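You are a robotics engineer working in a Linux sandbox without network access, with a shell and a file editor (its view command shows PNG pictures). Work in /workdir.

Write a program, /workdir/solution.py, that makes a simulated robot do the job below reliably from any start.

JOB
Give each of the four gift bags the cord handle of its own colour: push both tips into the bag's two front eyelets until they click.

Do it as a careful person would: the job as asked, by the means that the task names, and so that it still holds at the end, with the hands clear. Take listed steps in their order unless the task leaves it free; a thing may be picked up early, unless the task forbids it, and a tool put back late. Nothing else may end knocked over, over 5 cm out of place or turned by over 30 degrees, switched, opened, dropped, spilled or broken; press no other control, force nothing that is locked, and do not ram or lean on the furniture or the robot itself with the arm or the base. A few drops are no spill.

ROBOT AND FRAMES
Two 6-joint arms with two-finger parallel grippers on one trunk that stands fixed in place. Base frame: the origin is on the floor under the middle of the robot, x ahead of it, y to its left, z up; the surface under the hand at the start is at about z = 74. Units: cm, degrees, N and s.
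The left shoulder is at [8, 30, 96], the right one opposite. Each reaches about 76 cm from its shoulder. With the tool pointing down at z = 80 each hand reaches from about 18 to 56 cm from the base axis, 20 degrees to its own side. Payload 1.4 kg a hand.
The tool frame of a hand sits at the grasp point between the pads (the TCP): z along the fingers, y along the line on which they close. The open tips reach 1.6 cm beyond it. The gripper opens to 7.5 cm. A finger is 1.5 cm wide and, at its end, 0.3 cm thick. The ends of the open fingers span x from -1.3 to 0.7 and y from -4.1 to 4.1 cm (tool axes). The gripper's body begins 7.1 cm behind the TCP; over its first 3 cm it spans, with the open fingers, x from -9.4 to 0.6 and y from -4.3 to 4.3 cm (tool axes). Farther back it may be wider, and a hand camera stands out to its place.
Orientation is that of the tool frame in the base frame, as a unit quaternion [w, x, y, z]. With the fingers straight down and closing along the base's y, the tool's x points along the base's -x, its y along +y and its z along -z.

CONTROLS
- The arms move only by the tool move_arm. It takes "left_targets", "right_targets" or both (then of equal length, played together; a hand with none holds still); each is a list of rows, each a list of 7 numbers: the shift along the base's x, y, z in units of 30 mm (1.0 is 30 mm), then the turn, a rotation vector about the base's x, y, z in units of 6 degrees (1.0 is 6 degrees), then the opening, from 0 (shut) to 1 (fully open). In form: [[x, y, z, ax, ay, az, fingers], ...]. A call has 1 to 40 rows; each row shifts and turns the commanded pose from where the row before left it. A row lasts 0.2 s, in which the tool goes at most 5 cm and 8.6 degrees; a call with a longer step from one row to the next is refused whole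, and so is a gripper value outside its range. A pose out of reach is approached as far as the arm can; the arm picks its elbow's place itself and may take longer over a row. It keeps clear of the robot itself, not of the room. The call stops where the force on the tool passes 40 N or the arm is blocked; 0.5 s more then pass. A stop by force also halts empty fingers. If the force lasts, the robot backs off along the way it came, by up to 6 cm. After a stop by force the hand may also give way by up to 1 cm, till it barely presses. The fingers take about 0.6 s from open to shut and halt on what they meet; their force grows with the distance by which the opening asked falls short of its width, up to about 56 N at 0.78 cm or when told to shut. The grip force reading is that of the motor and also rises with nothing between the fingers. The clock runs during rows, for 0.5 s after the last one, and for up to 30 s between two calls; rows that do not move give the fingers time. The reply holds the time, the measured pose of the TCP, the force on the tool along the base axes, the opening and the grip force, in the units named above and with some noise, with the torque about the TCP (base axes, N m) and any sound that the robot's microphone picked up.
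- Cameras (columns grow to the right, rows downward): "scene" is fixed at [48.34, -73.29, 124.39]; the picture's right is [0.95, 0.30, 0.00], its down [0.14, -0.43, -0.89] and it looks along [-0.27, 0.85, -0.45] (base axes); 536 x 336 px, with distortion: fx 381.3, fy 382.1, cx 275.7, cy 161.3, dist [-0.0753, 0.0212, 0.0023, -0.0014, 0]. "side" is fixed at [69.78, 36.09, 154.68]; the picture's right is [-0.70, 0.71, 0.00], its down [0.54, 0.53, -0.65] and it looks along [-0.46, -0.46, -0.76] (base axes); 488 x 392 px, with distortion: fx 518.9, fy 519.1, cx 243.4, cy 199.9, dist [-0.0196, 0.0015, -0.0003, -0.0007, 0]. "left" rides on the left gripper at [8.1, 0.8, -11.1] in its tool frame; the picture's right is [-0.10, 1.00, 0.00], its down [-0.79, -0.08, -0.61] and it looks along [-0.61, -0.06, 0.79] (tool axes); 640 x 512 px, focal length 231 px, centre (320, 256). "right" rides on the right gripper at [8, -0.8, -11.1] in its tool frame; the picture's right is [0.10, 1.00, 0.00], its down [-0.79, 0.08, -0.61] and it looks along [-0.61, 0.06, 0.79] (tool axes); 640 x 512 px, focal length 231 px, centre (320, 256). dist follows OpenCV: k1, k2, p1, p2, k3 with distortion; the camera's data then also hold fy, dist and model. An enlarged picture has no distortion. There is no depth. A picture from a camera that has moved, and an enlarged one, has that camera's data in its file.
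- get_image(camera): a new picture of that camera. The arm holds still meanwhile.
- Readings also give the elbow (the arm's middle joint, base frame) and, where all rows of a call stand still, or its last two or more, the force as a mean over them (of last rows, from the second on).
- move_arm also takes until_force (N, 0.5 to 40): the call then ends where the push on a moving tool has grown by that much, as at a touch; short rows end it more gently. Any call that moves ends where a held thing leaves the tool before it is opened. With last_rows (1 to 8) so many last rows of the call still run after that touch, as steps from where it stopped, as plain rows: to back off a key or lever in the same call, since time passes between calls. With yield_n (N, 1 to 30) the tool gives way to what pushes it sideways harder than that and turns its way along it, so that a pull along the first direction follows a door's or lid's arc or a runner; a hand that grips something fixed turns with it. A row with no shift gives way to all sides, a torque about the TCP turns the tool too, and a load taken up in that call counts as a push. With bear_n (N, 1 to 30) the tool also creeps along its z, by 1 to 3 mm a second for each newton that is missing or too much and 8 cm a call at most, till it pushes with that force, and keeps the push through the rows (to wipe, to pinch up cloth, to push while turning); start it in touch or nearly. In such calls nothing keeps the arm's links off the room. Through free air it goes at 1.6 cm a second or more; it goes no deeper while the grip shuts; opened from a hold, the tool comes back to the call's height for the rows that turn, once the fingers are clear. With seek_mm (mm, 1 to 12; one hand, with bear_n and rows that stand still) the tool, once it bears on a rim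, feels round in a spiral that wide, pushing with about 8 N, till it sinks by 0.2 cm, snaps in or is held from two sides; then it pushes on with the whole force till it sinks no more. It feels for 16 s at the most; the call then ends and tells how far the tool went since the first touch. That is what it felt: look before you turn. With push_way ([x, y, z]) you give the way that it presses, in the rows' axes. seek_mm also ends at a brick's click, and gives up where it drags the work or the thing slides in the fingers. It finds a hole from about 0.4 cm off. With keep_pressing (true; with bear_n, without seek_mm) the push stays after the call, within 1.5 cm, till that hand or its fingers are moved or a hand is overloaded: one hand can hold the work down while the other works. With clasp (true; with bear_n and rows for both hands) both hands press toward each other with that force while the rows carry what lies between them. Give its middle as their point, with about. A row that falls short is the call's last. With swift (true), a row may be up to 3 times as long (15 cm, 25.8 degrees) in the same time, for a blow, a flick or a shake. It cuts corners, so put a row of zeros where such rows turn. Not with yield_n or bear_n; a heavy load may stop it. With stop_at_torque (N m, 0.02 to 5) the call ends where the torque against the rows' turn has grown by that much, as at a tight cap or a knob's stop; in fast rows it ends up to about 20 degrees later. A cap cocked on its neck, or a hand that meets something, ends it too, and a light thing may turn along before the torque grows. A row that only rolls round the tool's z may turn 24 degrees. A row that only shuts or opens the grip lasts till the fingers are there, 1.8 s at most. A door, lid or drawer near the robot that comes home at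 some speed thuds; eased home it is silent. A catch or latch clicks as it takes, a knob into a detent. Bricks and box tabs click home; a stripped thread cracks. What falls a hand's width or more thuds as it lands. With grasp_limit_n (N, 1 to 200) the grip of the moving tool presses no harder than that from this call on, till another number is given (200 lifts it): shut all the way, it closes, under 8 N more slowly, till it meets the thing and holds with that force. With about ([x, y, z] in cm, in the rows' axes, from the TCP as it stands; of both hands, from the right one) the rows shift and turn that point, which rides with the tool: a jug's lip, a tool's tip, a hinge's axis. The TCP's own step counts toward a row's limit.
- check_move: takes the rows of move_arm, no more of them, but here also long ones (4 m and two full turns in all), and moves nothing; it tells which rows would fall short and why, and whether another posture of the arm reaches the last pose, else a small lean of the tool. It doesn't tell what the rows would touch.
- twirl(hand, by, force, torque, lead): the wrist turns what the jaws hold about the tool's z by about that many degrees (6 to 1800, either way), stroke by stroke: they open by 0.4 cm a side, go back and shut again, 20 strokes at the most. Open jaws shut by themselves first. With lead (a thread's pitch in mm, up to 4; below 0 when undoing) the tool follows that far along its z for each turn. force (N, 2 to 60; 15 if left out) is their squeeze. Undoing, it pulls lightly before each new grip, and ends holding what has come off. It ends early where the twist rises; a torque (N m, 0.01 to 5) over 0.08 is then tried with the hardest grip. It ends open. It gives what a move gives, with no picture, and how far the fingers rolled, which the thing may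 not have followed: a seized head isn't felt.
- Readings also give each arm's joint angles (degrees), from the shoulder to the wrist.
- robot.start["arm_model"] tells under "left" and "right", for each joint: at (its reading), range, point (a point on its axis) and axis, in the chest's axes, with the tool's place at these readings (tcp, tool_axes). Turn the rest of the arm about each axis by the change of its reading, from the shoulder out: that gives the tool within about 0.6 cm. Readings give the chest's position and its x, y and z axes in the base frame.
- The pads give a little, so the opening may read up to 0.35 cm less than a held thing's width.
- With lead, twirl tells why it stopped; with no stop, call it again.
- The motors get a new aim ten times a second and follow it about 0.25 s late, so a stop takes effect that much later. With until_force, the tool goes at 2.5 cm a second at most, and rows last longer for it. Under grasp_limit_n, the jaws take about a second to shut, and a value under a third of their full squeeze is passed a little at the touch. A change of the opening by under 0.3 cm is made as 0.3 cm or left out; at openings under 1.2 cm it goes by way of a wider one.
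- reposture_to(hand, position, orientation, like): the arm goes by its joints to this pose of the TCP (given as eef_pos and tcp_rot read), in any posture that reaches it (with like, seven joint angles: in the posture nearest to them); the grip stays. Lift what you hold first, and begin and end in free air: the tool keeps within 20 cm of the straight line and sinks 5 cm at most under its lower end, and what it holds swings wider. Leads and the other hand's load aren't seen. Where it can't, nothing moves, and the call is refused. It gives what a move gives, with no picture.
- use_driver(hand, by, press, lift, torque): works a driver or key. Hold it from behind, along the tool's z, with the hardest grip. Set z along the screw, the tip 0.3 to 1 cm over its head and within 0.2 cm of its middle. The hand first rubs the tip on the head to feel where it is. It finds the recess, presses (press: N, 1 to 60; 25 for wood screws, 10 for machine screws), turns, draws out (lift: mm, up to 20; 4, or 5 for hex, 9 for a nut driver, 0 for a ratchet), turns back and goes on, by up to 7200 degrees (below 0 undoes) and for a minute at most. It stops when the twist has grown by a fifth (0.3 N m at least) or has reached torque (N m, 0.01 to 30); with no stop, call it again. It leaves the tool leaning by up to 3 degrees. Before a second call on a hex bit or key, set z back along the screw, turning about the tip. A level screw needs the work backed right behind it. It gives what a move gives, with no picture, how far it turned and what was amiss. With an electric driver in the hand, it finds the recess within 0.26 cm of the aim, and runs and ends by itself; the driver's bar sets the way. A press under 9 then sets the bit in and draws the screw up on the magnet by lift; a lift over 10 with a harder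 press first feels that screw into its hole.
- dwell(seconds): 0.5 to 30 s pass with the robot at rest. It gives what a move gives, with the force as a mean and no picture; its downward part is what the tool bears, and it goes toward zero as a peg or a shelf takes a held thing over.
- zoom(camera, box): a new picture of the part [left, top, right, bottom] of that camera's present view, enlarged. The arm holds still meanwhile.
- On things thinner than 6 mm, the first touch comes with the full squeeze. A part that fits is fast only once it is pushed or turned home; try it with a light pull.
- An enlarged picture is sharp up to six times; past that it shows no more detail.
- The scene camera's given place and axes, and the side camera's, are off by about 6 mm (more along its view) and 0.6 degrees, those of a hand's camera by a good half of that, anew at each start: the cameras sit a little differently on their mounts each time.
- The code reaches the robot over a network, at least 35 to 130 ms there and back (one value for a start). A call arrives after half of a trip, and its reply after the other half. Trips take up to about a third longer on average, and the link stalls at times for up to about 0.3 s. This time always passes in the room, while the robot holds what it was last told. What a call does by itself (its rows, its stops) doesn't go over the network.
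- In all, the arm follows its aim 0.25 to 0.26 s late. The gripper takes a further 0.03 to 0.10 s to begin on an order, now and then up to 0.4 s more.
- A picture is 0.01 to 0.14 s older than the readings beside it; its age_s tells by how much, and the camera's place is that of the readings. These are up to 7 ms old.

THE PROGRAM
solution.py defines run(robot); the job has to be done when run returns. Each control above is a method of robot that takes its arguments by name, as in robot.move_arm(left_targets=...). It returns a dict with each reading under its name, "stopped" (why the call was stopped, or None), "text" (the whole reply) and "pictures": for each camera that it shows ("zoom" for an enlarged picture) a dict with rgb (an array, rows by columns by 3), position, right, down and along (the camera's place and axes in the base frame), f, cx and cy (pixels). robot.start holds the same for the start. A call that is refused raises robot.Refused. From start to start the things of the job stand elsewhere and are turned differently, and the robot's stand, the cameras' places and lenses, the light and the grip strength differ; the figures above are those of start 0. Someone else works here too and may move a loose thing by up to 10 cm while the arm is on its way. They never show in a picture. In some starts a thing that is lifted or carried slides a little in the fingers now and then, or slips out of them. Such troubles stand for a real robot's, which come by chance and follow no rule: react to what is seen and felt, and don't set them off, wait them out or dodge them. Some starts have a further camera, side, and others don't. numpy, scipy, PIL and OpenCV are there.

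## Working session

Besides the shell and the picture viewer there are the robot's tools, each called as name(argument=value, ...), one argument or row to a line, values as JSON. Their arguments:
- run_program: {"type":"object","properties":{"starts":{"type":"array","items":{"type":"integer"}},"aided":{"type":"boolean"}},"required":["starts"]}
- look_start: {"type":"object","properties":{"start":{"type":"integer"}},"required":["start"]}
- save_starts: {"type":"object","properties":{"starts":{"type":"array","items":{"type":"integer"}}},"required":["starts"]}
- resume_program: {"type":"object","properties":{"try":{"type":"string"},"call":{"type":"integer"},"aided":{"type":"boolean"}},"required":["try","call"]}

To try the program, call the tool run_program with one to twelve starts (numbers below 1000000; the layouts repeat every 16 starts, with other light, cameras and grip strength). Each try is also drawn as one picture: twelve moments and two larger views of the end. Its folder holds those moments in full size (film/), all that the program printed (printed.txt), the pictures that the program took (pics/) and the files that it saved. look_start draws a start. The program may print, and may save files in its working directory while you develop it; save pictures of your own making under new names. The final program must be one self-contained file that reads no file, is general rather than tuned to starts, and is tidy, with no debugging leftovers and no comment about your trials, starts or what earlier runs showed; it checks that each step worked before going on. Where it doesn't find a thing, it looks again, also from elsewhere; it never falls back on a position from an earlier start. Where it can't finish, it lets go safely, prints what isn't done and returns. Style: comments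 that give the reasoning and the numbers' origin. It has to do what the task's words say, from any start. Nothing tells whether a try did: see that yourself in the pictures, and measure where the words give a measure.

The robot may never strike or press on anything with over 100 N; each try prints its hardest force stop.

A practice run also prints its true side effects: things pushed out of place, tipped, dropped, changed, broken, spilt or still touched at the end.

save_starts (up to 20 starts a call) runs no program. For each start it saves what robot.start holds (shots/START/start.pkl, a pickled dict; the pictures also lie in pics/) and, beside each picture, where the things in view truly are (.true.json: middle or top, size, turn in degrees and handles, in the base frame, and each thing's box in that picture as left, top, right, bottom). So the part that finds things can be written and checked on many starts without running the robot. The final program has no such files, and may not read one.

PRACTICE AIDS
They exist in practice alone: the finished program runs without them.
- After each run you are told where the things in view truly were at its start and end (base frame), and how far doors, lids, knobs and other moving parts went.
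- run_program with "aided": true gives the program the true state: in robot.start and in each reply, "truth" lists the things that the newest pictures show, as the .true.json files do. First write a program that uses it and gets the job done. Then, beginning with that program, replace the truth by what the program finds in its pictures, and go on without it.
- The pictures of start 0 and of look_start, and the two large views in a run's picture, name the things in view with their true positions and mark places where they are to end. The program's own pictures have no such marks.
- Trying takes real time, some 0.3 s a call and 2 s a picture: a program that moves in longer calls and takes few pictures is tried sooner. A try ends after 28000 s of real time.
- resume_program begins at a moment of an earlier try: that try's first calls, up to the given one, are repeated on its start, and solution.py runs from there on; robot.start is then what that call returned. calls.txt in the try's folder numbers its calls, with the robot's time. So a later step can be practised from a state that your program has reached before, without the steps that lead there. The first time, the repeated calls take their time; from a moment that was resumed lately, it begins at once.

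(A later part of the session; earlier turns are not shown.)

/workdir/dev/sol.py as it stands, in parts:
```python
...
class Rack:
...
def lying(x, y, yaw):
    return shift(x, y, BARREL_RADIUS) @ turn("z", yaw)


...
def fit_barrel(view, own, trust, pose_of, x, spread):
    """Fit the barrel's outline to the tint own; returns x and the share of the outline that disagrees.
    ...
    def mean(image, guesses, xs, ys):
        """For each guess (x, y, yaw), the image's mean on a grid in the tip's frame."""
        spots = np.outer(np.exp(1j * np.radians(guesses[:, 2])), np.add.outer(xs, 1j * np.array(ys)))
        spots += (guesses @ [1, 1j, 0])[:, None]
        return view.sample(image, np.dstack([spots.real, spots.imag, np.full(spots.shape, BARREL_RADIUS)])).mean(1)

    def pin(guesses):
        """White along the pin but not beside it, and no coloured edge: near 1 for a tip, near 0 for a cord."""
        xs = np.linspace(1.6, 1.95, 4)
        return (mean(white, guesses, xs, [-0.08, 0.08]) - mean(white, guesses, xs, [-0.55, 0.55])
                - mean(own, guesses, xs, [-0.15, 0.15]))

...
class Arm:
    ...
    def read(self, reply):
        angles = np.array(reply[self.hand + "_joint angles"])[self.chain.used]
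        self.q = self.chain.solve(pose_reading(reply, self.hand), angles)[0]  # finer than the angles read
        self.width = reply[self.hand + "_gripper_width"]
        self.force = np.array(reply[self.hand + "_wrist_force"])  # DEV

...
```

```bash
cd /workdir && sed -n 1,500p dev/sol.py
```

```text
"""Give each of the four gift bags the cord handle of its own colour.

For each handle one hand takes a tip by its barrel, lifts it until the other tip
hangs and lays that one down before the bag. It pushes the held tip into an
eyelet until it clicks, and then does the same with the other one.

The arms read their pose several degrees wrong, so everything is measured in the
hand cameras against the emblems and eyelets on the bags. Poses are 4x4 matrices
in the rack frame: origin on the table in the plane of the bags' faces, x into
the bags, y to the robot's left, z up. Units are cm, degrees and N. A tip's
frame lies in the middle of its barrel, with x toward the pin.
"""
from contextlib import suppress

import cv2
import numpy as np
from numpy.linalg import inv, norm
from scipy.optimize import least_squares
from scipy.spatial import KDTree
from scipy.spatial.transform import Rotation

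# Middle and half width of each colour's range of hue. The table's wood has 17,
# so the ranges of red (2) and yellow (40; up to 70 in glare) end half way to that.
HUES = {"red": (-10, 19.5), "yellow": (56, 27), "green": (130, 42), "blue": (220, 45)}
COLOURS = list(HUES)
NOTE = lambda *a: None

# A bag's face as measured in rectified pictures: (y, z) from the bag's middle
# on the table. The emblem is a slightly squat ring around eight dots.
EYE_HEIGHT, EYE_PROUD, HOLE_RADIUS = 11.3, 0.065, 0.35
EYES = np.array([[-2.5, EYE_HEIGHT], [2.5, EYE_HEIGHT]])
EMBLEM, RING_RADIUS, DOT_RADIUS, SQUAT = np.array([0, 6.33]), 2.55, 0.45, 0.973
DOTS = EMBLEM + 1.36 * np.array([[np.cos(a), SQUAT * np.sin(a)] for a in np.arange(8) * np.pi / 4])
BAG_TOP = 13.3
RAIL_FRONT, RAIL_TOP = -2.0, 3.2  # the wooden foot and clamp that hold the bags

# A tip, measured in enlarged pictures: the x of the pin's point, and rings (x, radius) around
# the barrel, which ends in a cone, and around the stub of cord that may bend away behind it.
BARREL_RADIUS, PIN_END = 0.6, 2.2
BARREL, STUB = (np.array([[x, r * np.cos(a), r * np.sin(a)] for x, r in rings for a in np.arange(20) * np.pi / 10])
                for rings in ([(1.2, 0.59), (-0.75, 0.59), (-1.2, 0.3)], [(-1.2, 0.28), (-2.2, 0.45)]))


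# ------------------------------------------------------------------ geometry

def shift(x=0.0, y=0.0, z=0.0):
    pose = np.eye(4)
    pose[:3, 3] = x, y, z
    return pose


def turn(axis, degrees):
    pose = np.eye(4)
    pose[:3, :3] = Rotation.from_euler(axis, degrees, degrees=True).as_matrix()
    return pose


def make_pose(position, axes):
    """Pose from a position and the three axes, made exactly square."""
    pose = shift(*position)
    pose[:3, :3] = Rotation.from_matrix(np.transpose(axes)).as_matrix()
    return pose


def place(pose, points):
    return np.asarray(points) @ pose[:3, :3].T + pose[:3, 3]


def between(start, end):
    """Shift and rotation vector (degrees) that lead from start to end; takes stacks."""
    spin = end[..., :3, :3] @ np.swapaxes(start[..., :3, :3], -1, -2)
    spin = Rotation.from_matrix(spin).as_rotvec(degrees=True)
    return np.concatenate([end[..., :3, 3] - start[..., :3, 3], spin], -1)


def heading(pose):
    return np.degrees(np.arctan2(pose[1, 0], pose[0, 0]))


def pointing(tilt):
    """Fingers down and closing along y, their ends swung forward by tilt."""
    return turn("y", 180 - tilt)


class Chain:
    """Kinematics of one arm in the base frame, from the robot's own arm model."""

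    def __init__(self, start, hand):
        model = start["arm_model"][hand]
        chest = make_pose(start["chest position"], start["chest axes"])
        self.used = [i for i, (low, high) in enumerate(model["range"]) if high > low]
        self.zero = np.array(model["at"])[self.used]
        self.low, self.high = np.array(model["range"], float)[self.used].T
        self.points = place(chest, np.array(model["point"])[self.used])
        axes = np.array(model["axis"])[self.used] @ chest[:3, :3].T
        self.axes = axes / norm(axes, axis=1, keepdims=True)
        self.tool = chest @ make_pose(model["tcp"], model["tool_axes"])
        self.twists = np.zeros((6, 4, 4))
        for twist, point, axis in zip(self.twists, self.points, self.axes):
            twist[:3, :3] = np.cross(np.eye(3), axis)
            twist[:3, 3] = np.cross(point, axis)

    def links(self, q):
        angle = np.radians(q - self.zero)[..., None, None]
        steps = np.eye(4) + np.sin(angle) * self.twists + (1 - np.cos(angle)) * (self.twists @ self.twists)
        for i in range(1, 6):
            steps[..., i, :, :] = steps[..., i - 1, :, :] @ steps[..., i, :, :]
        return steps

    def pose(self, q):
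        return self.links(q)[..., 5, :, :] @ self.tool

    def jacobian(self, q):
        """Shift (cm) and turn (degrees) of the tool for a degree of each joint."""
        links = self.links(q)
        axes = np.einsum("...jab,jb->...ja", links[..., :3, :3], self.axes)
        points = np.einsum("...jab,jb->...ja", links[..., :3, :3], self.points) + links[..., :3, 3]
        tcp = (links[..., 5:, :, :] @ self.tool)[..., :3, 3]
        return np.swapaxes(np.concatenate([np.radians(np.cross(axes, tcp - points)), axes], -1), -1, -2)

    def solve(self, goal, q):
        """Joint angles for a pose (or a stack of them), and what is left of the way."""
        q = np.broadcast_to(q, goal.shape[:-2] + (6,))
        weight = np.array([1, 1, 1, 0.3, 0.3, 0.3])  # a degree moves the hand's length by 0.3 cm
        for _ in range(40):
            miss = between(self.pose(q), goal) * weight
            if np.abs(miss).max() < 1e-3:
                break
            jac = self.jacobian(q) * weight[:, None]
            step = np.linalg.solve(np.swapaxes(jac, -1, -2) @ jac + 1e-4 * np.eye(6),
                                   np.swapaxes(jac, -1, -2) @ miss[..., None])[..., 0]
            step *= 20 / np.maximum(20, np.abs(step).max(-1, keepdims=True))
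            q = np.clip(q + step, self.low, self.high)
        return q, norm(miss, axis=-1)


# ------------------------------------------------------------------ pictures

class View:
    """A picture of a hand camera, with that camera's pose in the rack frame."""

    def __init__(self, picture, pose):
        self.rgb = cv2.GaussianBlur(np.asarray(picture["rgb"])[:, :, :3].astype(np.float32), (0, 0), 0.5)
        self.f = picture["f"]
        self.centre = np.array([picture["cx"], picture["cy"]]) - 0.5
        self.pose = pose
        self.located = False  # whether the bags' print has confirmed the pose

    def project(self, points):
        local = (np.asarray(points) - self.pose[:3, 3]) @ self.pose[:3, :3]
        return local[..., :2] / np.maximum(local[..., 2:], 0.5) * self.f + self.centre

    def onto(self, pixel, axis, level):
        """Where the pixel's ray meets the plane on which that coordinate has this level."""
        ray = self.pose[:3, :3] @ np.append((pixel - self.centre) / self.f, 1)
        return self.pose[:3, 3] + ray * (level - self.pose[axis, 3]) / ray[axis]

    def sample(self, image, points):
        uv = self.project(points).astype(np.float32)
        return cv2.remap(image, uv[..., 0], uv[..., 1], cv2.INTER_LINEAR)

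    def pixel_size(self, point):
        return norm(np.asarray(point) - self.pose[:3, 3]) / self.f


def paleness(rgb):
    """1 for white, grey or black, near 0 for a strong colour, whatever the light."""
    high, low = rgb.max(2), rgb.min(2)
    return 1 - (high - low) / (high + 12)  # 12 keeps the grain of dark pixels from counting as colour


def ramp(distance, width):
    """Soft step from 0 to 1 around distance 0."""
    return 0.5 + 0.5 * np.tanh(0.85 * distance / width)


def glare(rgb):
    """1 near the camera's white level, where a colour pales."""
    return ramp(rgb.max(2) - 225, 10)


def burnt_out(rgb):
    """1 where no colour is left. An enlarged picture is exposed for the dark table, which does that to yellow."""
    return glare(rgb) * ramp(paleness(rgb) - 0.84, 0.05)


def tint(rgb, colour):
    """Per pixel, from 0 to 1: how surely it has this colour."""
    middle, half = HUES[colour]
    gap = np.abs((cv2.cvtColor(rgb, cv2.COLOR_RGB2HSV)[..., 0] - middle + 180) % 360 - 180)
    return ramp(half - gap, 2.5) * ramp(0.76 + 0.1 * glare(rgb) - paleness(rgb), 0.05)


def face_grid(at, half, step):
    """Points of the plane of the faces in a square around at = (y, z)."""
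    offsets = np.arange(-round(half / step), round(half / step) + 1) * step
    y, z = np.meshgrid(at[0] + offsets, at[1] + offsets)
    return np.stack([0 * y, y, z], -1)


def face_print(points, blur):
    """The pale marks of a bag's face at these points."""
    def radius(middle, squat):
        return np.hypot(points[..., 1] - middle[0], (points[..., 2] - middle[1]) / squat)
    ring = radius(EMBLEM, SQUAT) - RING_RADIUS
    marks = ramp(0.05 - ring, blur) - ramp(-0.05 - ring, blur)
    marks += sum(ramp(DOT_RADIUS - radius(dot, SQUAT), blur) for dot in DOTS)
    marks += sum(ramp(HOLE_RADIUS - radius(eye, 1), blur) for eye in EYES)
    return marks.astype(np.float32)


def match_mark(view, pale, bag_y, at, half, reach, step):
    """Look for the part of the print around at within reach: its correlation and pixel."""
    blur = max(0.04, step, 0.9 * view.pixel_size([0, bag_y + at[0], at[1]]))
    seen = view.sample(pale, face_grid(at, half + reach, step) + [0, bag_y, 0])
    score = cv2.matchTemplate(seen, face_print(face_grid(at, half, step), blur), cv2.TM_CCOEFF_NORMED)
    row, col = np.unravel_index(score.argmax(), score.shape)
    if not (0 < row < len(score) - 1 and 0 < col < len(score) - 1):
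        return 0, None
    peak = [index + 0.5 * (a - c) / min(a - 2 * b + c, -1e-9) - len(score) // 2 for index, (a, b, c) in
            ((col, score[row, col - 1:col + 2]), (row, score[row - 1:row + 2, col]))]
    return score[row, col], view.project([0, bag_y + at[0] + peak[0] * step, at[1] + peak[1] * step])


def search_emblems(view):
    """Emblems anywhere on upright planes within the arms' reach: {colour: (score, x, pixel)}."""
    step, half = 0.2, 2.8
    pale, found = paleness(view.rgb), {}
    emblem = face_print(face_grid(EMBLEM, half, step), 0.25)
    y, z = np.meshgrid(np.arange(-55, 55, step), np.arange(-4, 18, step))
    inner = (slice(len(emblem) // 2, -(len(emblem) // 2)),) * 2
    for x in np.arange(-14.0, 14):
        points = np.stack([x + 0 * y, y, z], -1)
        score = cv2.matchTemplate(view.sample(pale, points), emblem, cv2.TM_CCOEFF_NORMED)
        paint = cv2.blur(view.sample(view.rgb, points), emblem.shape)[inner]
        for colour in COLOURS:
            own = score * (tint(paint, colour) > 0.5)
            best = np.unravel_index(own.argmax(), own.shape)
            if own[best] > found.get(colour, (0.6,))[0]:
                found[colour] = own[best], x, view.project(points[inner][best])
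    return found


class Rack:
    """A running estimate of where the bags stand and how wrong the arms' readings are.

    The state holds the faces' x, the table's z and the rack's yaw in the base
    frame, each bag's y, and six joint offsets for each arm. A picture also gets
    offsets of its own, for what changes with posture and load.
    """
    OWN_SPREAD = np.array([0.25, 0.25, 0.3, 0.45, 0.45, 0.45])  # degrees; the wrist's joints are softer

    def __init__(self):
        # Loose first guesses: mid-reach, and the task text's table height and 2 to 6 degrees of error.
        self.state = np.r_[50, 74, 0, np.zeros(16)]
        self.certainty = np.diag(1 / np.r_[10, 1, 2, [40] * 4, [2.5] * 12])
        self.known = set()

    def frame(self, state=None):
        state = self.state if state is None else state
        return shift(state[0], 0, state[1]) @ turn("z", state[2]) @ shift(y=state[3:7].mean())

    def bag_y(self, colour):
        return self.state[3 + COLOURS.index(colour)] - self.state[3:7].mean()

    def eyelet(self, colour, side):
        return np.array([-EYE_PROUD, self.bag_y(colour) + EYES[side, 0], EYE_HEIGHT])

    def spot_bags(self, view):
        """First guesses for bags not yet known; returns the colours that this picture shows."""
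        found, camera = search_emblems(view), self.frame() @ view.pose
        if found and not self.known:
            self.state[0] += np.median([x for _, x, _ in found.values()])
        for colour in set(found) - self.known:
            view.pose = inv(self.frame()) @ camera
            self.state[3 + COLOURS.index(colour)] += view.onto(found[colour][2], 0, 0)[1] - self.bag_y(colour)
        view.pose = inv(self.frame()) @ camera
        return set(found)

    def fit(self, arm, view, marks, spread):
        """Least squares of state and the picture's own offsets; sets the view's pose."""
        bags, spots, pixels = (np.array(column) for column in zip(*marks))

        def misses(x):
            view.pose = inv(self.frame(x)) @ arm.chain.pose(arm.q + x[arm.slot] + x[-6:]) @ arm.mount
            return view.project(spots + np.outer(x[3 + bags] - x[3:7].mean(), [0, 1, 0])) - pixels

        def residuals(x):
            return np.r_[(misses(x) * weight[:, None]).ravel() / spread,
                         self.certainty @ (x[:-6] - self.state), x[-6:] / self.OWN_SPREAD]

        x, weight = np.r_[self.state, np.zeros(6)], np.ones(len(bags))
        for _ in range(3):  # marks that a cord or finger half hides lose their weight
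            result = least_squares(residuals, x, method="lm", xtol=1e-4)
            x = result.x
            off = norm(misses(x), axis=1) / spread
            weight = 1 / (1 + (off / 2) ** 2)
        return x, result.jac, off

    def locate(self, arm, view, reach):
        """Refine the view's pose on the bags' print and learn from it. False if that fails."""
        bags = self.known if len(self.known) == len(COLOURS) else self.known | self.spot_bags(view)
        guess, x, pale = view.pose, self.state, paleness(view.rgb)
        # (middle, half size, height over the face, least correlation) of what is looked for
        emblem = [(EMBLEM, 2.7, 0, 0.55)]
        details = [(dot, 0.7, 0, 0.78) for dot in DOTS] + [(eye, 0.55, EYE_PROUD, 0.75) for eye in EYES]
        # Whole emblems can't be mistaken; dots and eyelets then give a quarter of a pixel.
        for parts, span, step, spread in [(emblem, reach, 0.1, 1.0)] + [(details, 0.4, 0.05, 0.25)] * 2:
            marks = []
            for bag in sorted(map(COLOURS.index, bags)):
                for at, half, proud, least in parts:
                    score, pixel = match_mark(view, pale, x[3 + bag] - x[3:7].mean(), at, half, span, step)
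                    if score > least:
                        marks.append((bag, [-proud, *at], pixel))
            if marks:
                x, jac, off = self.fit(arm, view, marks, spread)
        # Six marks are twice what a pose needs; most must agree, on offsets that the joints can have.
        if len(marks) < 6 or np.mean(off < 2) < 0.7 or np.abs(x[-6:] / self.OWN_SPREAD).max() > 6:
            view.pose = guess
            return False
        self.state, arm.own = x[:-6], x[-6:]
        self.certainty = np.linalg.cholesky(inv(inv(jac.T @ jac)[:-6, :-6])).T
        counts = np.bincount([bag for bag, _, _ in marks])
        self.known |= {COLOURS[bag] for bag in np.flatnonzero(counts >= 6)}
        NOTE('marks', len(marks), round(float(np.median(off) * spread), 2), arm.own)
        return True


# ------------------------------------------------------------------ tips

def lying(x, y, yaw):
    return shift(x, y, BARREL_RADIUS) @ turn("z", yaw)


def outside(view, points, pixels):
    """How many pixels each of pixels lies outside the outline of a convex body."""
    corners = view.project(points)
    corners = corners[cv2.convexHull(corners.astype(np.float32), returnPoints=False)[:, 0]]
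    normals = (np.roll(corners, -1, 0) - corners)[:, ::-1] * [1, -1]
    normals /= norm(normals, axis=1, keepdims=True)
    return (pixels @ normals.T - (corners * normals).sum(1)).max(1)


def fit_barrel(view, own, trust, pose_of, x, spread):
    """Fit the barrel's outline to the tint own; returns x and the share of the outline that disagrees.

    pose_of(x) is the barrel's pose; x begins as given and is held there with that spread.
    """
    x = start = np.r_[x, 0.0]  # the last number is how many pixels the tint bleeds outward
    size = view.pixel_size(pose_of(x[:-1])[:3, 3])
    for band in (0.6, 0.3, 0.2):  # cm on each side of the outline that count, narrowing as it settles
        corners = view.project(place(pose_of(x[:-1]), BARREL))
        low = np.maximum(corners.min(0) - band / size, 0).astype(int)
        high = np.minimum(corners.max(0) + band / size + 1, own.shape[::-1]).astype(int)
        stride = max(1, int(band / size / 5))
        pixels = np.mgrid[low[0]:high[0]:stride, low[1]:high[1]:stride].reshape(2, -1).T
        if len(pixels) < 30:
            return x[:-1], 1.0
        gap = outside(view, place(pose_of(x[:-1]), BARREL), pixels)
        cord = (gap > -0.05 / size) & (outside(view, place(pose_of(x[:-1]), STUB), pixels) < 0)
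        pixels = pixels[(np.abs(gap) < band / size) & ~cord]
        seen, weight = own[pixels[:, 1], pixels[:, 0]], trust[pixels[:, 1], pixels[:, 0]]
        if weight.sum() < 20:
            return x[:-1], 1.0

        def wrong(x, blur=max(0.7, band / size / 4)):
            return (ramp(x[-1] - outside(view, place(pose_of(x[:-1]), BARREL), pixels), blur) - seen) * weight

        gain = 60 / np.sqrt(len(pixels))  # the outline counts as much, however many pixels it has
        x = least_squares(lambda x: np.r_[gain * wrong(x), (x - start) / np.r_[spread, 0.5]], x,
                          method="lm", xtol=1e-4).x
    return x[:-1], np.sum(np.abs(wrong(x)) > 0.5) / weight.sum()


def tints(view, colour):
    """The colour's tint, and how far each pixel can be trusted: another handle or glare may hide this one."""
    own = tint(view.rgb, colour)
    if colour == "yellow":  # so much brighter than table and fingers that it bleeds a pixel into them
        own = cv2.erode(own, np.ones((3, 3)))
    others = np.max([tint(view.rgb, other) for other in COLOURS if other != colour], 0)
    return own, (1 - cv2.morphologyEx(others, cv2.MORPH_OPEN, np.ones((3, 3)))) * (1 - burnt_out(view.rgb))


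def find_lumps(own):
    """Cells of a map of a tint (0.1 cm each) that may hold a barrel, the likeliest first.

    A disc as wide as the barrel is filled by it, and by well under two thirds by a cord.
    """
    disc = cv2.getStructuringElement(cv2.MORPH_ELLIPSE, (13, 13)).astype(np.float32)
    filled, lumps = cv2.filter2D(own, -1, disc / disc.sum()), []
    while filled.max() > 0.6 and len(lumps) < 6:
        lumps.append(np.unravel_index(filled.argmax(), filled.shape))
        cv2.circle(filled, lumps[-1][::-1], 18, 0, -1)
    return lumps


def find_tip(view, colour, near):
    """The pose of a tip that lies near this point in an enlarged picture, told by its white pin; or None."""
    own, trust = tints(view, colour)
    body = np.minimum(1, own + burnt_out(view.rgb))
    dimmest = view.rgb.min(2)
    white = ramp(paleness(view.rgb) - 0.74, 0.05) * ramp(dimmest - 1.5 * np.median(dimmest), 8)
    offsets = np.linspace(-1.2, 1.2, 17)
    guesses = np.stack(np.meshgrid(near[0] + offsets, near[1] + offsets, np.arange(0, 360, 10)), -1).reshape(-1, 3)

    def mean(image, guesses, xs, ys):
        """For each guess (x, y, yaw), the image's mean on a grid in the tip's frame."""
        spots = np.outer(np.exp(1j * np.radians(guesses[:, 2])), np.add.outer(xs, 1j * np.array(ys)))
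        spots += (guesses @ [1, 1j, 0])[:, None]
        return view.sample(image, np.dstack([spots.real, spots.imag, np.full(spots.shape, BARREL_RADIUS)])).mean(1)

    def pin(guesses):
        """White along the pin but not beside it, and no coloured edge: near 1 for a tip, near 0 for a cord."""
        xs = np.linspace(1.6, 1.95, 4)
        return (mean(white, guesses, xs, [-0.08, 0.08]) - mean(white, guesses, xs, [-0.55, 0.55])
                - mean(own, guesses, xs, [-0.15, 0.15]))

    xs = np.linspace(-0.75, 1.1, 7)  # the barrel: covered all over, and bare table on both sides
    score = 2 * mean(body, guesses, xs, [-0.5, 0, 0.5]) - mean(body, guesses, xs, [-0.95, 0.95])
    guess = guesses[np.argmax(score + pin(guesses))]
    x, wrong = fit_barrel(view, own, trust, lambda x: lying(*x), guess, [0.5, 0.5, 15])
    NOTE('view', 'cand', view, colour, near)
    NOTE('cand', colour, x, float(wrong), float(pin(x[None])[0]))
    return lying(*x) if wrong < 0.3 and pin(x[None]) > 0.3 else None


def measure_held(view, held):
    """The pose of a tip in the fingers, from an enlarged picture against the wall; None if it isn't there.

    Seen from behind, the barrel shows the ring where its cone begins, whose size gives
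    the distance, and the top of its front rim, which gives the pitch.
    """
    light = cv2.GaussianBlur(np.log(view.rgb + 10), (0, 0), 1.2)
    wall = np.median(view.sample(light, [[[0, 0, z] for z in np.linspace(-2.5, -1, 9)]])[0], 0)
    top, flank = np.arange(-35, 36, 5), np.arange(110, 156, 5)  # between the fingers; beside the cord

    def edge(poses, x, angles, outline):
        """From 0 to 1 for each pose: how well a step in colour runs along this arc."""
        a = np.radians(angles)
        arcs = (poses @ [x + 0 * a, r * np.sin(a), r * np.cos(a), 1 + 0 * a] for r in (0.57, 0.62))
        inner, outer = (view.sample(light, np.swapaxes(arc, 1, 2)[..., :3]) for arc in arcs)
        step = norm(outer - inner, axis=-1)
        if outline:  # beyond it the wall has to show
            inner, outer = norm(inner - wall, axis=-1), norm(outer - wall, axis=-1)
            step = np.maximum(0, inner - outer) / (1 + outer) ** 2
        return (step / (step + 0.3)).mean(1)

    def ring(poses):
        return (edge(poses, 0, top, False) + edge(poses, 0, np.r_[flank, -flank], True)) / 2

    def rim(poses):
        return edge(poses, 1.95, top, True)

    back = held @ shift(-0.75)
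    ray = place(inv(back), view.pose[:3, 3])
    for span in (1, 0.15, 0.15):  # first as far as a tip can slide or swing and still be held, then finely
        slides = np.tile(np.eye(4), (41 * 121, 1, 1))
        far, high = np.mgrid[-1:1:41j, -0.6:0.6:121j].reshape(2, -1)
        slides[:, :3, 3] = np.outer(far * span ** 0.5, ray / norm(ray)) + np.outer(high * span, [0, 0, 1])
        for score, moves in ((ring, slides), (ring, [shift(y=y) for y in np.linspace(-0.1, 0.1, 21)]),
                             (rim, [turn("y", a) for a in np.linspace(-20, 20, 161) * span]),
                             (rim, [turn("z", a) for a in np.linspace(-4, 4, 33)])):
            back = (back @ moves)[score(back @ moves).argmax()]
    NOTE('held', between(np.eye(4), inv(held) @ back @ shift(0.75)), float(ring(back[None])[0]), float(rim(back[None])[0]))
    sharp = ring(back[None]) > 0.55 and rim(back[None]) > 0.45  # a clean edge gives about 0.7
    return back @ shift(0.75) if sharp else None


def find_fingers(view):
    """Pixels of the two open fingertips in an enlarged picture with a pale background."""
    grey = view.rgb.mean(2).astype(np.uint8)
    _, parts = cv2.connectedComponents(cv2.threshold(grey, 0, 1, cv2.THRESH_BINARY_INV + cv2.THRESH_OTSU)[1])
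    ends = []
    for half in np.array_split(np.arange(parts.shape[1]), 2):
        finger = np.bincount(parts[-1, half], weights=parts[-1, half] > 0).argmax()  # it enters from below
        rows, cols = np.nonzero(parts == finger)
        ends.append([cols[rows < rows.min() + 8].mean(), rows.min() - 0.5])
    return np.array(ends)


# ------------------------------------------------------------------ arms

class Trouble(Exception):
    """A step did not work; the hand lets go safely and the job looks again."""


# The corners of the open fingertips that the hand camera sees (tool frame).
FINGER_CORNER = np.array([0.53, 0, 1.61])
FINGERTIPS = FINGER_CORNER + [[0, -3.92, 0], [0, 3.92, 0]]
# Outline of the half-open gripper from the task text, and the camera on its stalk.
HAND = np.array([[x, side * y, z] for side in (-1, 1) for x, y, z in np.r_[
    np.linspace((-0.5, 1.5, 1.6), (-9.4, 4.3, -7.1), 8), [(-9.4, 4.3, -10.1), (0.6, 4.3, -7.1), (10, 2.5, -10)]]])
# The robot keeps a hand's camera before or above these faces of its body (base frame, found with check_move).
BODY_FRONT, BODY_TOP = 19.0, 86.0


def pose_reading(reply, hand):
    w, x, y, z = reply[hand + "_tcp_rot"]
    return make_pose(reply[hand + "_eef_pos"], Rotation.from_quat([x, y, z, w]).as_matrix().T)
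```

```bash
cd /workdir && cp dev/sol.py tmp/sol_pre_pin.py && python3 - <<'E'
s=open('dev/sol.py').read()
old=s[s.index("    def pin(guesses):"):s.index("    x, wrong = fit_barrel(view, own, trust, lambda x: lying(*x)")]
new='''    def pin(guesses):
        """White along the pin but not beside it: near 1 for a tip, near 0 for a bend of the cord."""
        return mean(white, guesses, along_pin, [-0.08, 0.08]) - mean(white, guesses, along_pin, [-0.8, 0.8])

    along_barrel, along_pin = np.linspace(-0.75, 1.1, 7), np.linspace(1.6, 1.95, 4)
    # The barrel is covered all over and has bare table on both sides.
    score = 2 * mean(body, guesses, along_barrel, [-0.5, 0, 0.5]) - mean(body, guesses, along_barrel, [-0.95, 0.95])
    # A burnt-out cord is as white as the pin, but keeps coloured edges.
    guess = guesses[np.argmax(score + pin(guesses) - mean(own, guesses, along_pin, [-0.15, 0.15]))]
'''
s=s.replace(old,new)
open('dev/sol.py','w').write(s)
E
time python3 tmp/ft.py | cut -c1-170 | head -60
```

```text
293 table red median [105.  119.2 160.  209.8 245. ]
new differs from old 43 ; bright: old off 105 new off 13
A 023_start27/pics/479 yellow 124.0 [ 49.53   3.99 229.75   0.15   0.49   1.  ] [ 49.37   3.88 235.17   0.19   1.     1.  ]
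A 024_start21/pics/015 yellow 189.0 [ 37.29  15.76 328.35   0.1    0.99   1.  ] [ 37.32  15.94 324.45   0.     1.     1.  ]
A 025_start250009/pics/014 yellow 192.0 [34.94 15.91 -3.06  0.09  0.5   1.  ] [34.86 16.18 -4.64  0.02  1.    1.  ]
A 025_start371211/pics/238 yellow 185.0 [34.11 10.93  3.17  0.05  0.29  0.  ] [34.11 10.94  3.41  0.04  0.35  1.  ]
A 025_start371211/pics/265 yellow 191.0 [34.23 10.73  3.17  0.05  0.27  0.  ] [34.23 10.74  3.39  0.04  0.33  1.  ]
A 025_start512013/pics/015 yellow 207.0 [37.26 13.95  1.74  0.11  0.5   1.  ] [37.18 14.18  0.69  0.01  1.    1.  ]
A 025_start512013/pics/326 yellow 191.0 [ 40.85  11.58 235.99   0.32  -0.     0.  ] [ 40.93  12.1  278.18   0.07   1.     1.  ]
A 025_start640006/pics/014 yellow 209.0 [30.85 25.65  5.87  0.13  0.15  0.  ] [30.82 25.85  7.72  0.02  1.    1.  ]
A 025_start640006/pics/032 yellow 215.0 [29.99 24.76 12.2   0.08  0.07  0.  ] [29.97 24.84 13.62  0.1   0.38  1.  ]
A 025_start640006/pics/170 yellow 221.0 [30.83 25.54  5.09  0.1   0.    0.  ] [30.75 25.79  7.3   0.01  1.    1.  ]
A 025_start640006/pics/239 yellow 237.0 [28.78 29.19  9.81  0.11  0.    0.  ] [28.76 29.44 13.84  0.02  0.99  1.  ]
A 025_start640006/pics/241 yellow 221.0 [28.79 29.22  9.73  0.09  0.    0.  ] [28.72 29.48 12.9   0.03  0.99  1.  ]
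A 025_start640006/pics/290 yellow 199.0 [30.76 25.76  1.99  0.21  0.08  0.  ] [30.84 25.93  7.02  0.01  1.    1.  ]
A 025_start640006/pics/291 yellow 203.0 [35.63 20.37 14.51  0.19  0.25  0.  ] [35.6  20.59 17.44  0.01  1.    1.  ]
A 025_start640006/pics/308 yellow 207.0 [35.16 20.67  3.4   0.15 -0.5   0.  ] [35.54 20.99 17.16  0.02  1.    1.  ]
A 025_start777708/pics/014 yellow 221.0 [42.88 25.07 15.34  0.12 -0.5   0.  ] [43.01 25.44 26.21  0.03  1.    1.  ]
A 025_start777708/pics/015 yellow 206.0 [40.56 29.81 21.43  0.14 -0.22  0.  ] [40.61 30.09 27.03  0.04  1.    1.  ]
A 025_start777708/pics/156 yellow 207.0 [38.94 30.13 13.58  0.15 -0.31  0.  ] [39.82 30.72 25.3   0.02  1.    1.  ]
A 025_start777708/pics/229 yellow 187.0 [ 38.7   11.74 342.48   0.07   0.5    1.  ] [ 38.67  12.04 340.25   0.03   1.     1.  ]
A 027_start859210/pics/014 yellow 197.0 [ 38.72  20.91 338.36   0.08   0.82   1.  ] [ 38.72  21.14 335.27   0.02   1.     1.  ]
A 033_start6003/pics/014 yellow 239.0 [37.54 16.78  0.22  0.09  0.16  0.  ] [37.47 17.04  1.36  0.01  1.    1.  ]
A 033_start6003/pics/015 yellow 243.0 [37.51 21.76  3.63  0.08  0.53  1.  ] [37.42 22.01  1.5   0.01  1.    1.  ]
A 033_start7019/pics/014 yellow 223.0 [36.6  10.6   4.01  0.08 -0.5   0.  ] [36.51 11.31  2.07  0.02  1.    1.  ]
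A 033_start7019/pics/015 yellow 208.0 [36.46  6.19 -8.03  0.14  0.23  0.  ] [36.75  6.37  2.19  0.01  1.    1.  ]
A 033_start7019/pics/089 yellow 220.0 [ 35.81  11.43 -17.25   0.13  -0.5    0.  ] [36.56 11.74  1.77  0.01  1.    1.  ]
A 033_start7019/pics/169 yellow 235.0 [36.66 10.11  1.2   0.08 -0.31  0.  ] [36.54 10.59 -0.38  0.05  0.5   1.  ]
A 033_start7019/pics/170 yellow 224.0 [37.51  5.42 -7.65  0.07 -0.07  0.  ] [36.82  5.87  2.76  0.01  1.    1.  ]
A 033_start7019/pics/171 yellow 219.0 [36.83  5.62 -0.58  0.11 -0.    0.  ] [36.82  5.87  2.78  0.    1.    1.  ]
A 033_start7019/pics/285 yellow 232.0 [38.06 10.25 -6.17  0.06  0.    0.  ] [36.49 10.7   2.6   0.01  1.    1.  ]
A 033_start7019/pics/286 yellow 221.0 [43.43  5.3  90.51  0.13  1.    1.  ] [43.44  7.07 88.34  0.    1.    1.  ]
A 033_start7019/pics/306 yellow 229.0 [36.45 10.69  0.4   0.1   0.2   0.  ] [36.47 10.89  2.46  0.    1.    1.  ]
A 033_start7019/pics/307 yellow 216.0 [43.37  5.32 82.78  0.13  1.    1.  ] [43.47  7.12 92.1   0.01  1.    1.  ]
A 033_start7019/pics/308 yellow 233.0 [36.43 10.68 -2.32  0.1  -0.    0.  ] [36.46 10.89  2.55  0.    1.    1.  ]
A 033_start7019/pics/328 yellow 243.0 [36.43 10.73 -0.38  0.09  0.12  0.  ] [36.46 10.93  2.5   0.    1.    1.  ]
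A 033_start7019/pics/329 yellow 221.0 [43.85  5.44 87.39  0.14  1.    1.  ] [43.81  7.24 94.83  0.    1.    1.  ]
A 033_start7019/pics/348 yellow 241.0 [36.45 10.72  1.88  0.09  0.48  1.  ] [36.46 10.93  2.88  0.    1.    1.  ]
A 033_start7019/pics/349 yellow 215.0 [43.46  5.69 81.46  0.13  0.98  1.  ] [43.57  7.46 94.78  0.01  1.    1.  ]
A 033_start7019/pics/372 yellow 227.0 [36.44 10.84  0.48  0.1   0.19  0.  ] [36.47 11.04  2.99  0.    1.    1.  ]
A 033_start7019/pics/373 yellow 229.0 [44.61  6.54 -5.52  0.07 -0.08  0.  ] [44.69  6.84  1.81  0.    1.    1.  ]
A 033_start7019/pics/376 yellow 244.0 [ 37.21  10.18 -11.3    0.07   0.     0.  ] [36.34 10.73  3.01  0.    1.    1.  ]
A 033_start7019/pics/377 yellow 238.0 [44.43  6.33 -2.34  0.08 -0.    0.  ] [44.47  6.62  1.64  0.    1.    1.  ]
A 033_start7019/pics/378 yellow 245.0 [44.41  6.37 -1.73  0.07 -0.    0.  ] [44.47  6.62  1.78  0.    1.    1.  ]
A 033_start7019/pics/424 yellow 202.0 [ 43.17   2.7  338.44   0.1    0.5    1.  ] [ 43.18   2.93 337.14   0.     1.     1.  ]
B 023_start27/pics/065 red 118.0 [43.63 -6.26 -5.3   0.01  0.75  1.  ] [43.65 -6.45 -8.13  0.15  0.12  0.  ]
B 023_start27/pics/359 yellow 121.0 [ 49.45   3.84 233.32   0.17   0.89   1.  ] [ 49.26   3.72 239.4    0.14   1.     1.  ]
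B 023_start27/pics/367 yellow 117.0 [ 49.5    3.88 233.32   0.17   0.9    1.  ] [ 49.31   3.75 239.31   0.15   1.     1.  ]
B 023_start27/pics/375 yellow 119.0 [ 49.43   3.77 232.74   0.18   0.88   1.  ] [ 49.2    3.62 240.48   0.14   1.     1.  ]
B 023_start27/pics/415 yellow 115.0 [ 49.52   3.99 231.93   0.17   0.84   1.  ] [ 49.24   3.76 239.65   0.13   1.     1.  ]
B 023_start27/pics/436 yellow 125.0 [ 49.49   3.72 234.05   0.18   0.95   1.  ] [ 49.31   3.55 238.81   0.14   1.     1.  ]
B 023_start27/pics/473 yellow 135.0 [ 49.31   4.02 230.73   0.15   0.75   1.  ] [ 48.99   3.77 239.23   0.14   1.     1.  ]
B 023_start27/pics/479 yellow 124.0 [ 49.37   3.88 235.17   0.19   1.     1.  ] [ 49.18   3.7  239.64   0.13   1.     1.  ]
B 023_start27/pics/485 yellow 123.0 [ 49.43   3.81 229.87   0.16   0.51   1.  ] [ 49.09   3.55 239.32   0.13   1.     1.  ]
B 024_start27/pics/270 yellow 136.0 [36.23 10.64  1.9   0.03  0.97  1.  ] [36.23 10.55 -4.25  0.03  0.01  0.  ]
B 025_start371211/pics/031 red 164.0 [40.5  -5.56 19.86  0.    0.9   1.  ] [40.53 -5.74 15.42  0.13  0.    0.  ]
B 025_start371211/pics/165 yellow 160.0 [36.61 10.85  1.57  0.05  0.97  1.  ] [36.62 10.76 -4.36  0.07  0.    0.  ]
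B 025_start512013/pics/326 yellow 191.0 [ 40.93  12.1  278.18   0.07   1.     1.  ] [ 40.91  11.55 258.3    0.28  -0.     0.  ]
pin scores of accepted [0.33 0.44 0.67 1.  ] rejected [-0.]
real	5m0.067s
user	9m42.839s
sys	0m9.476s
```

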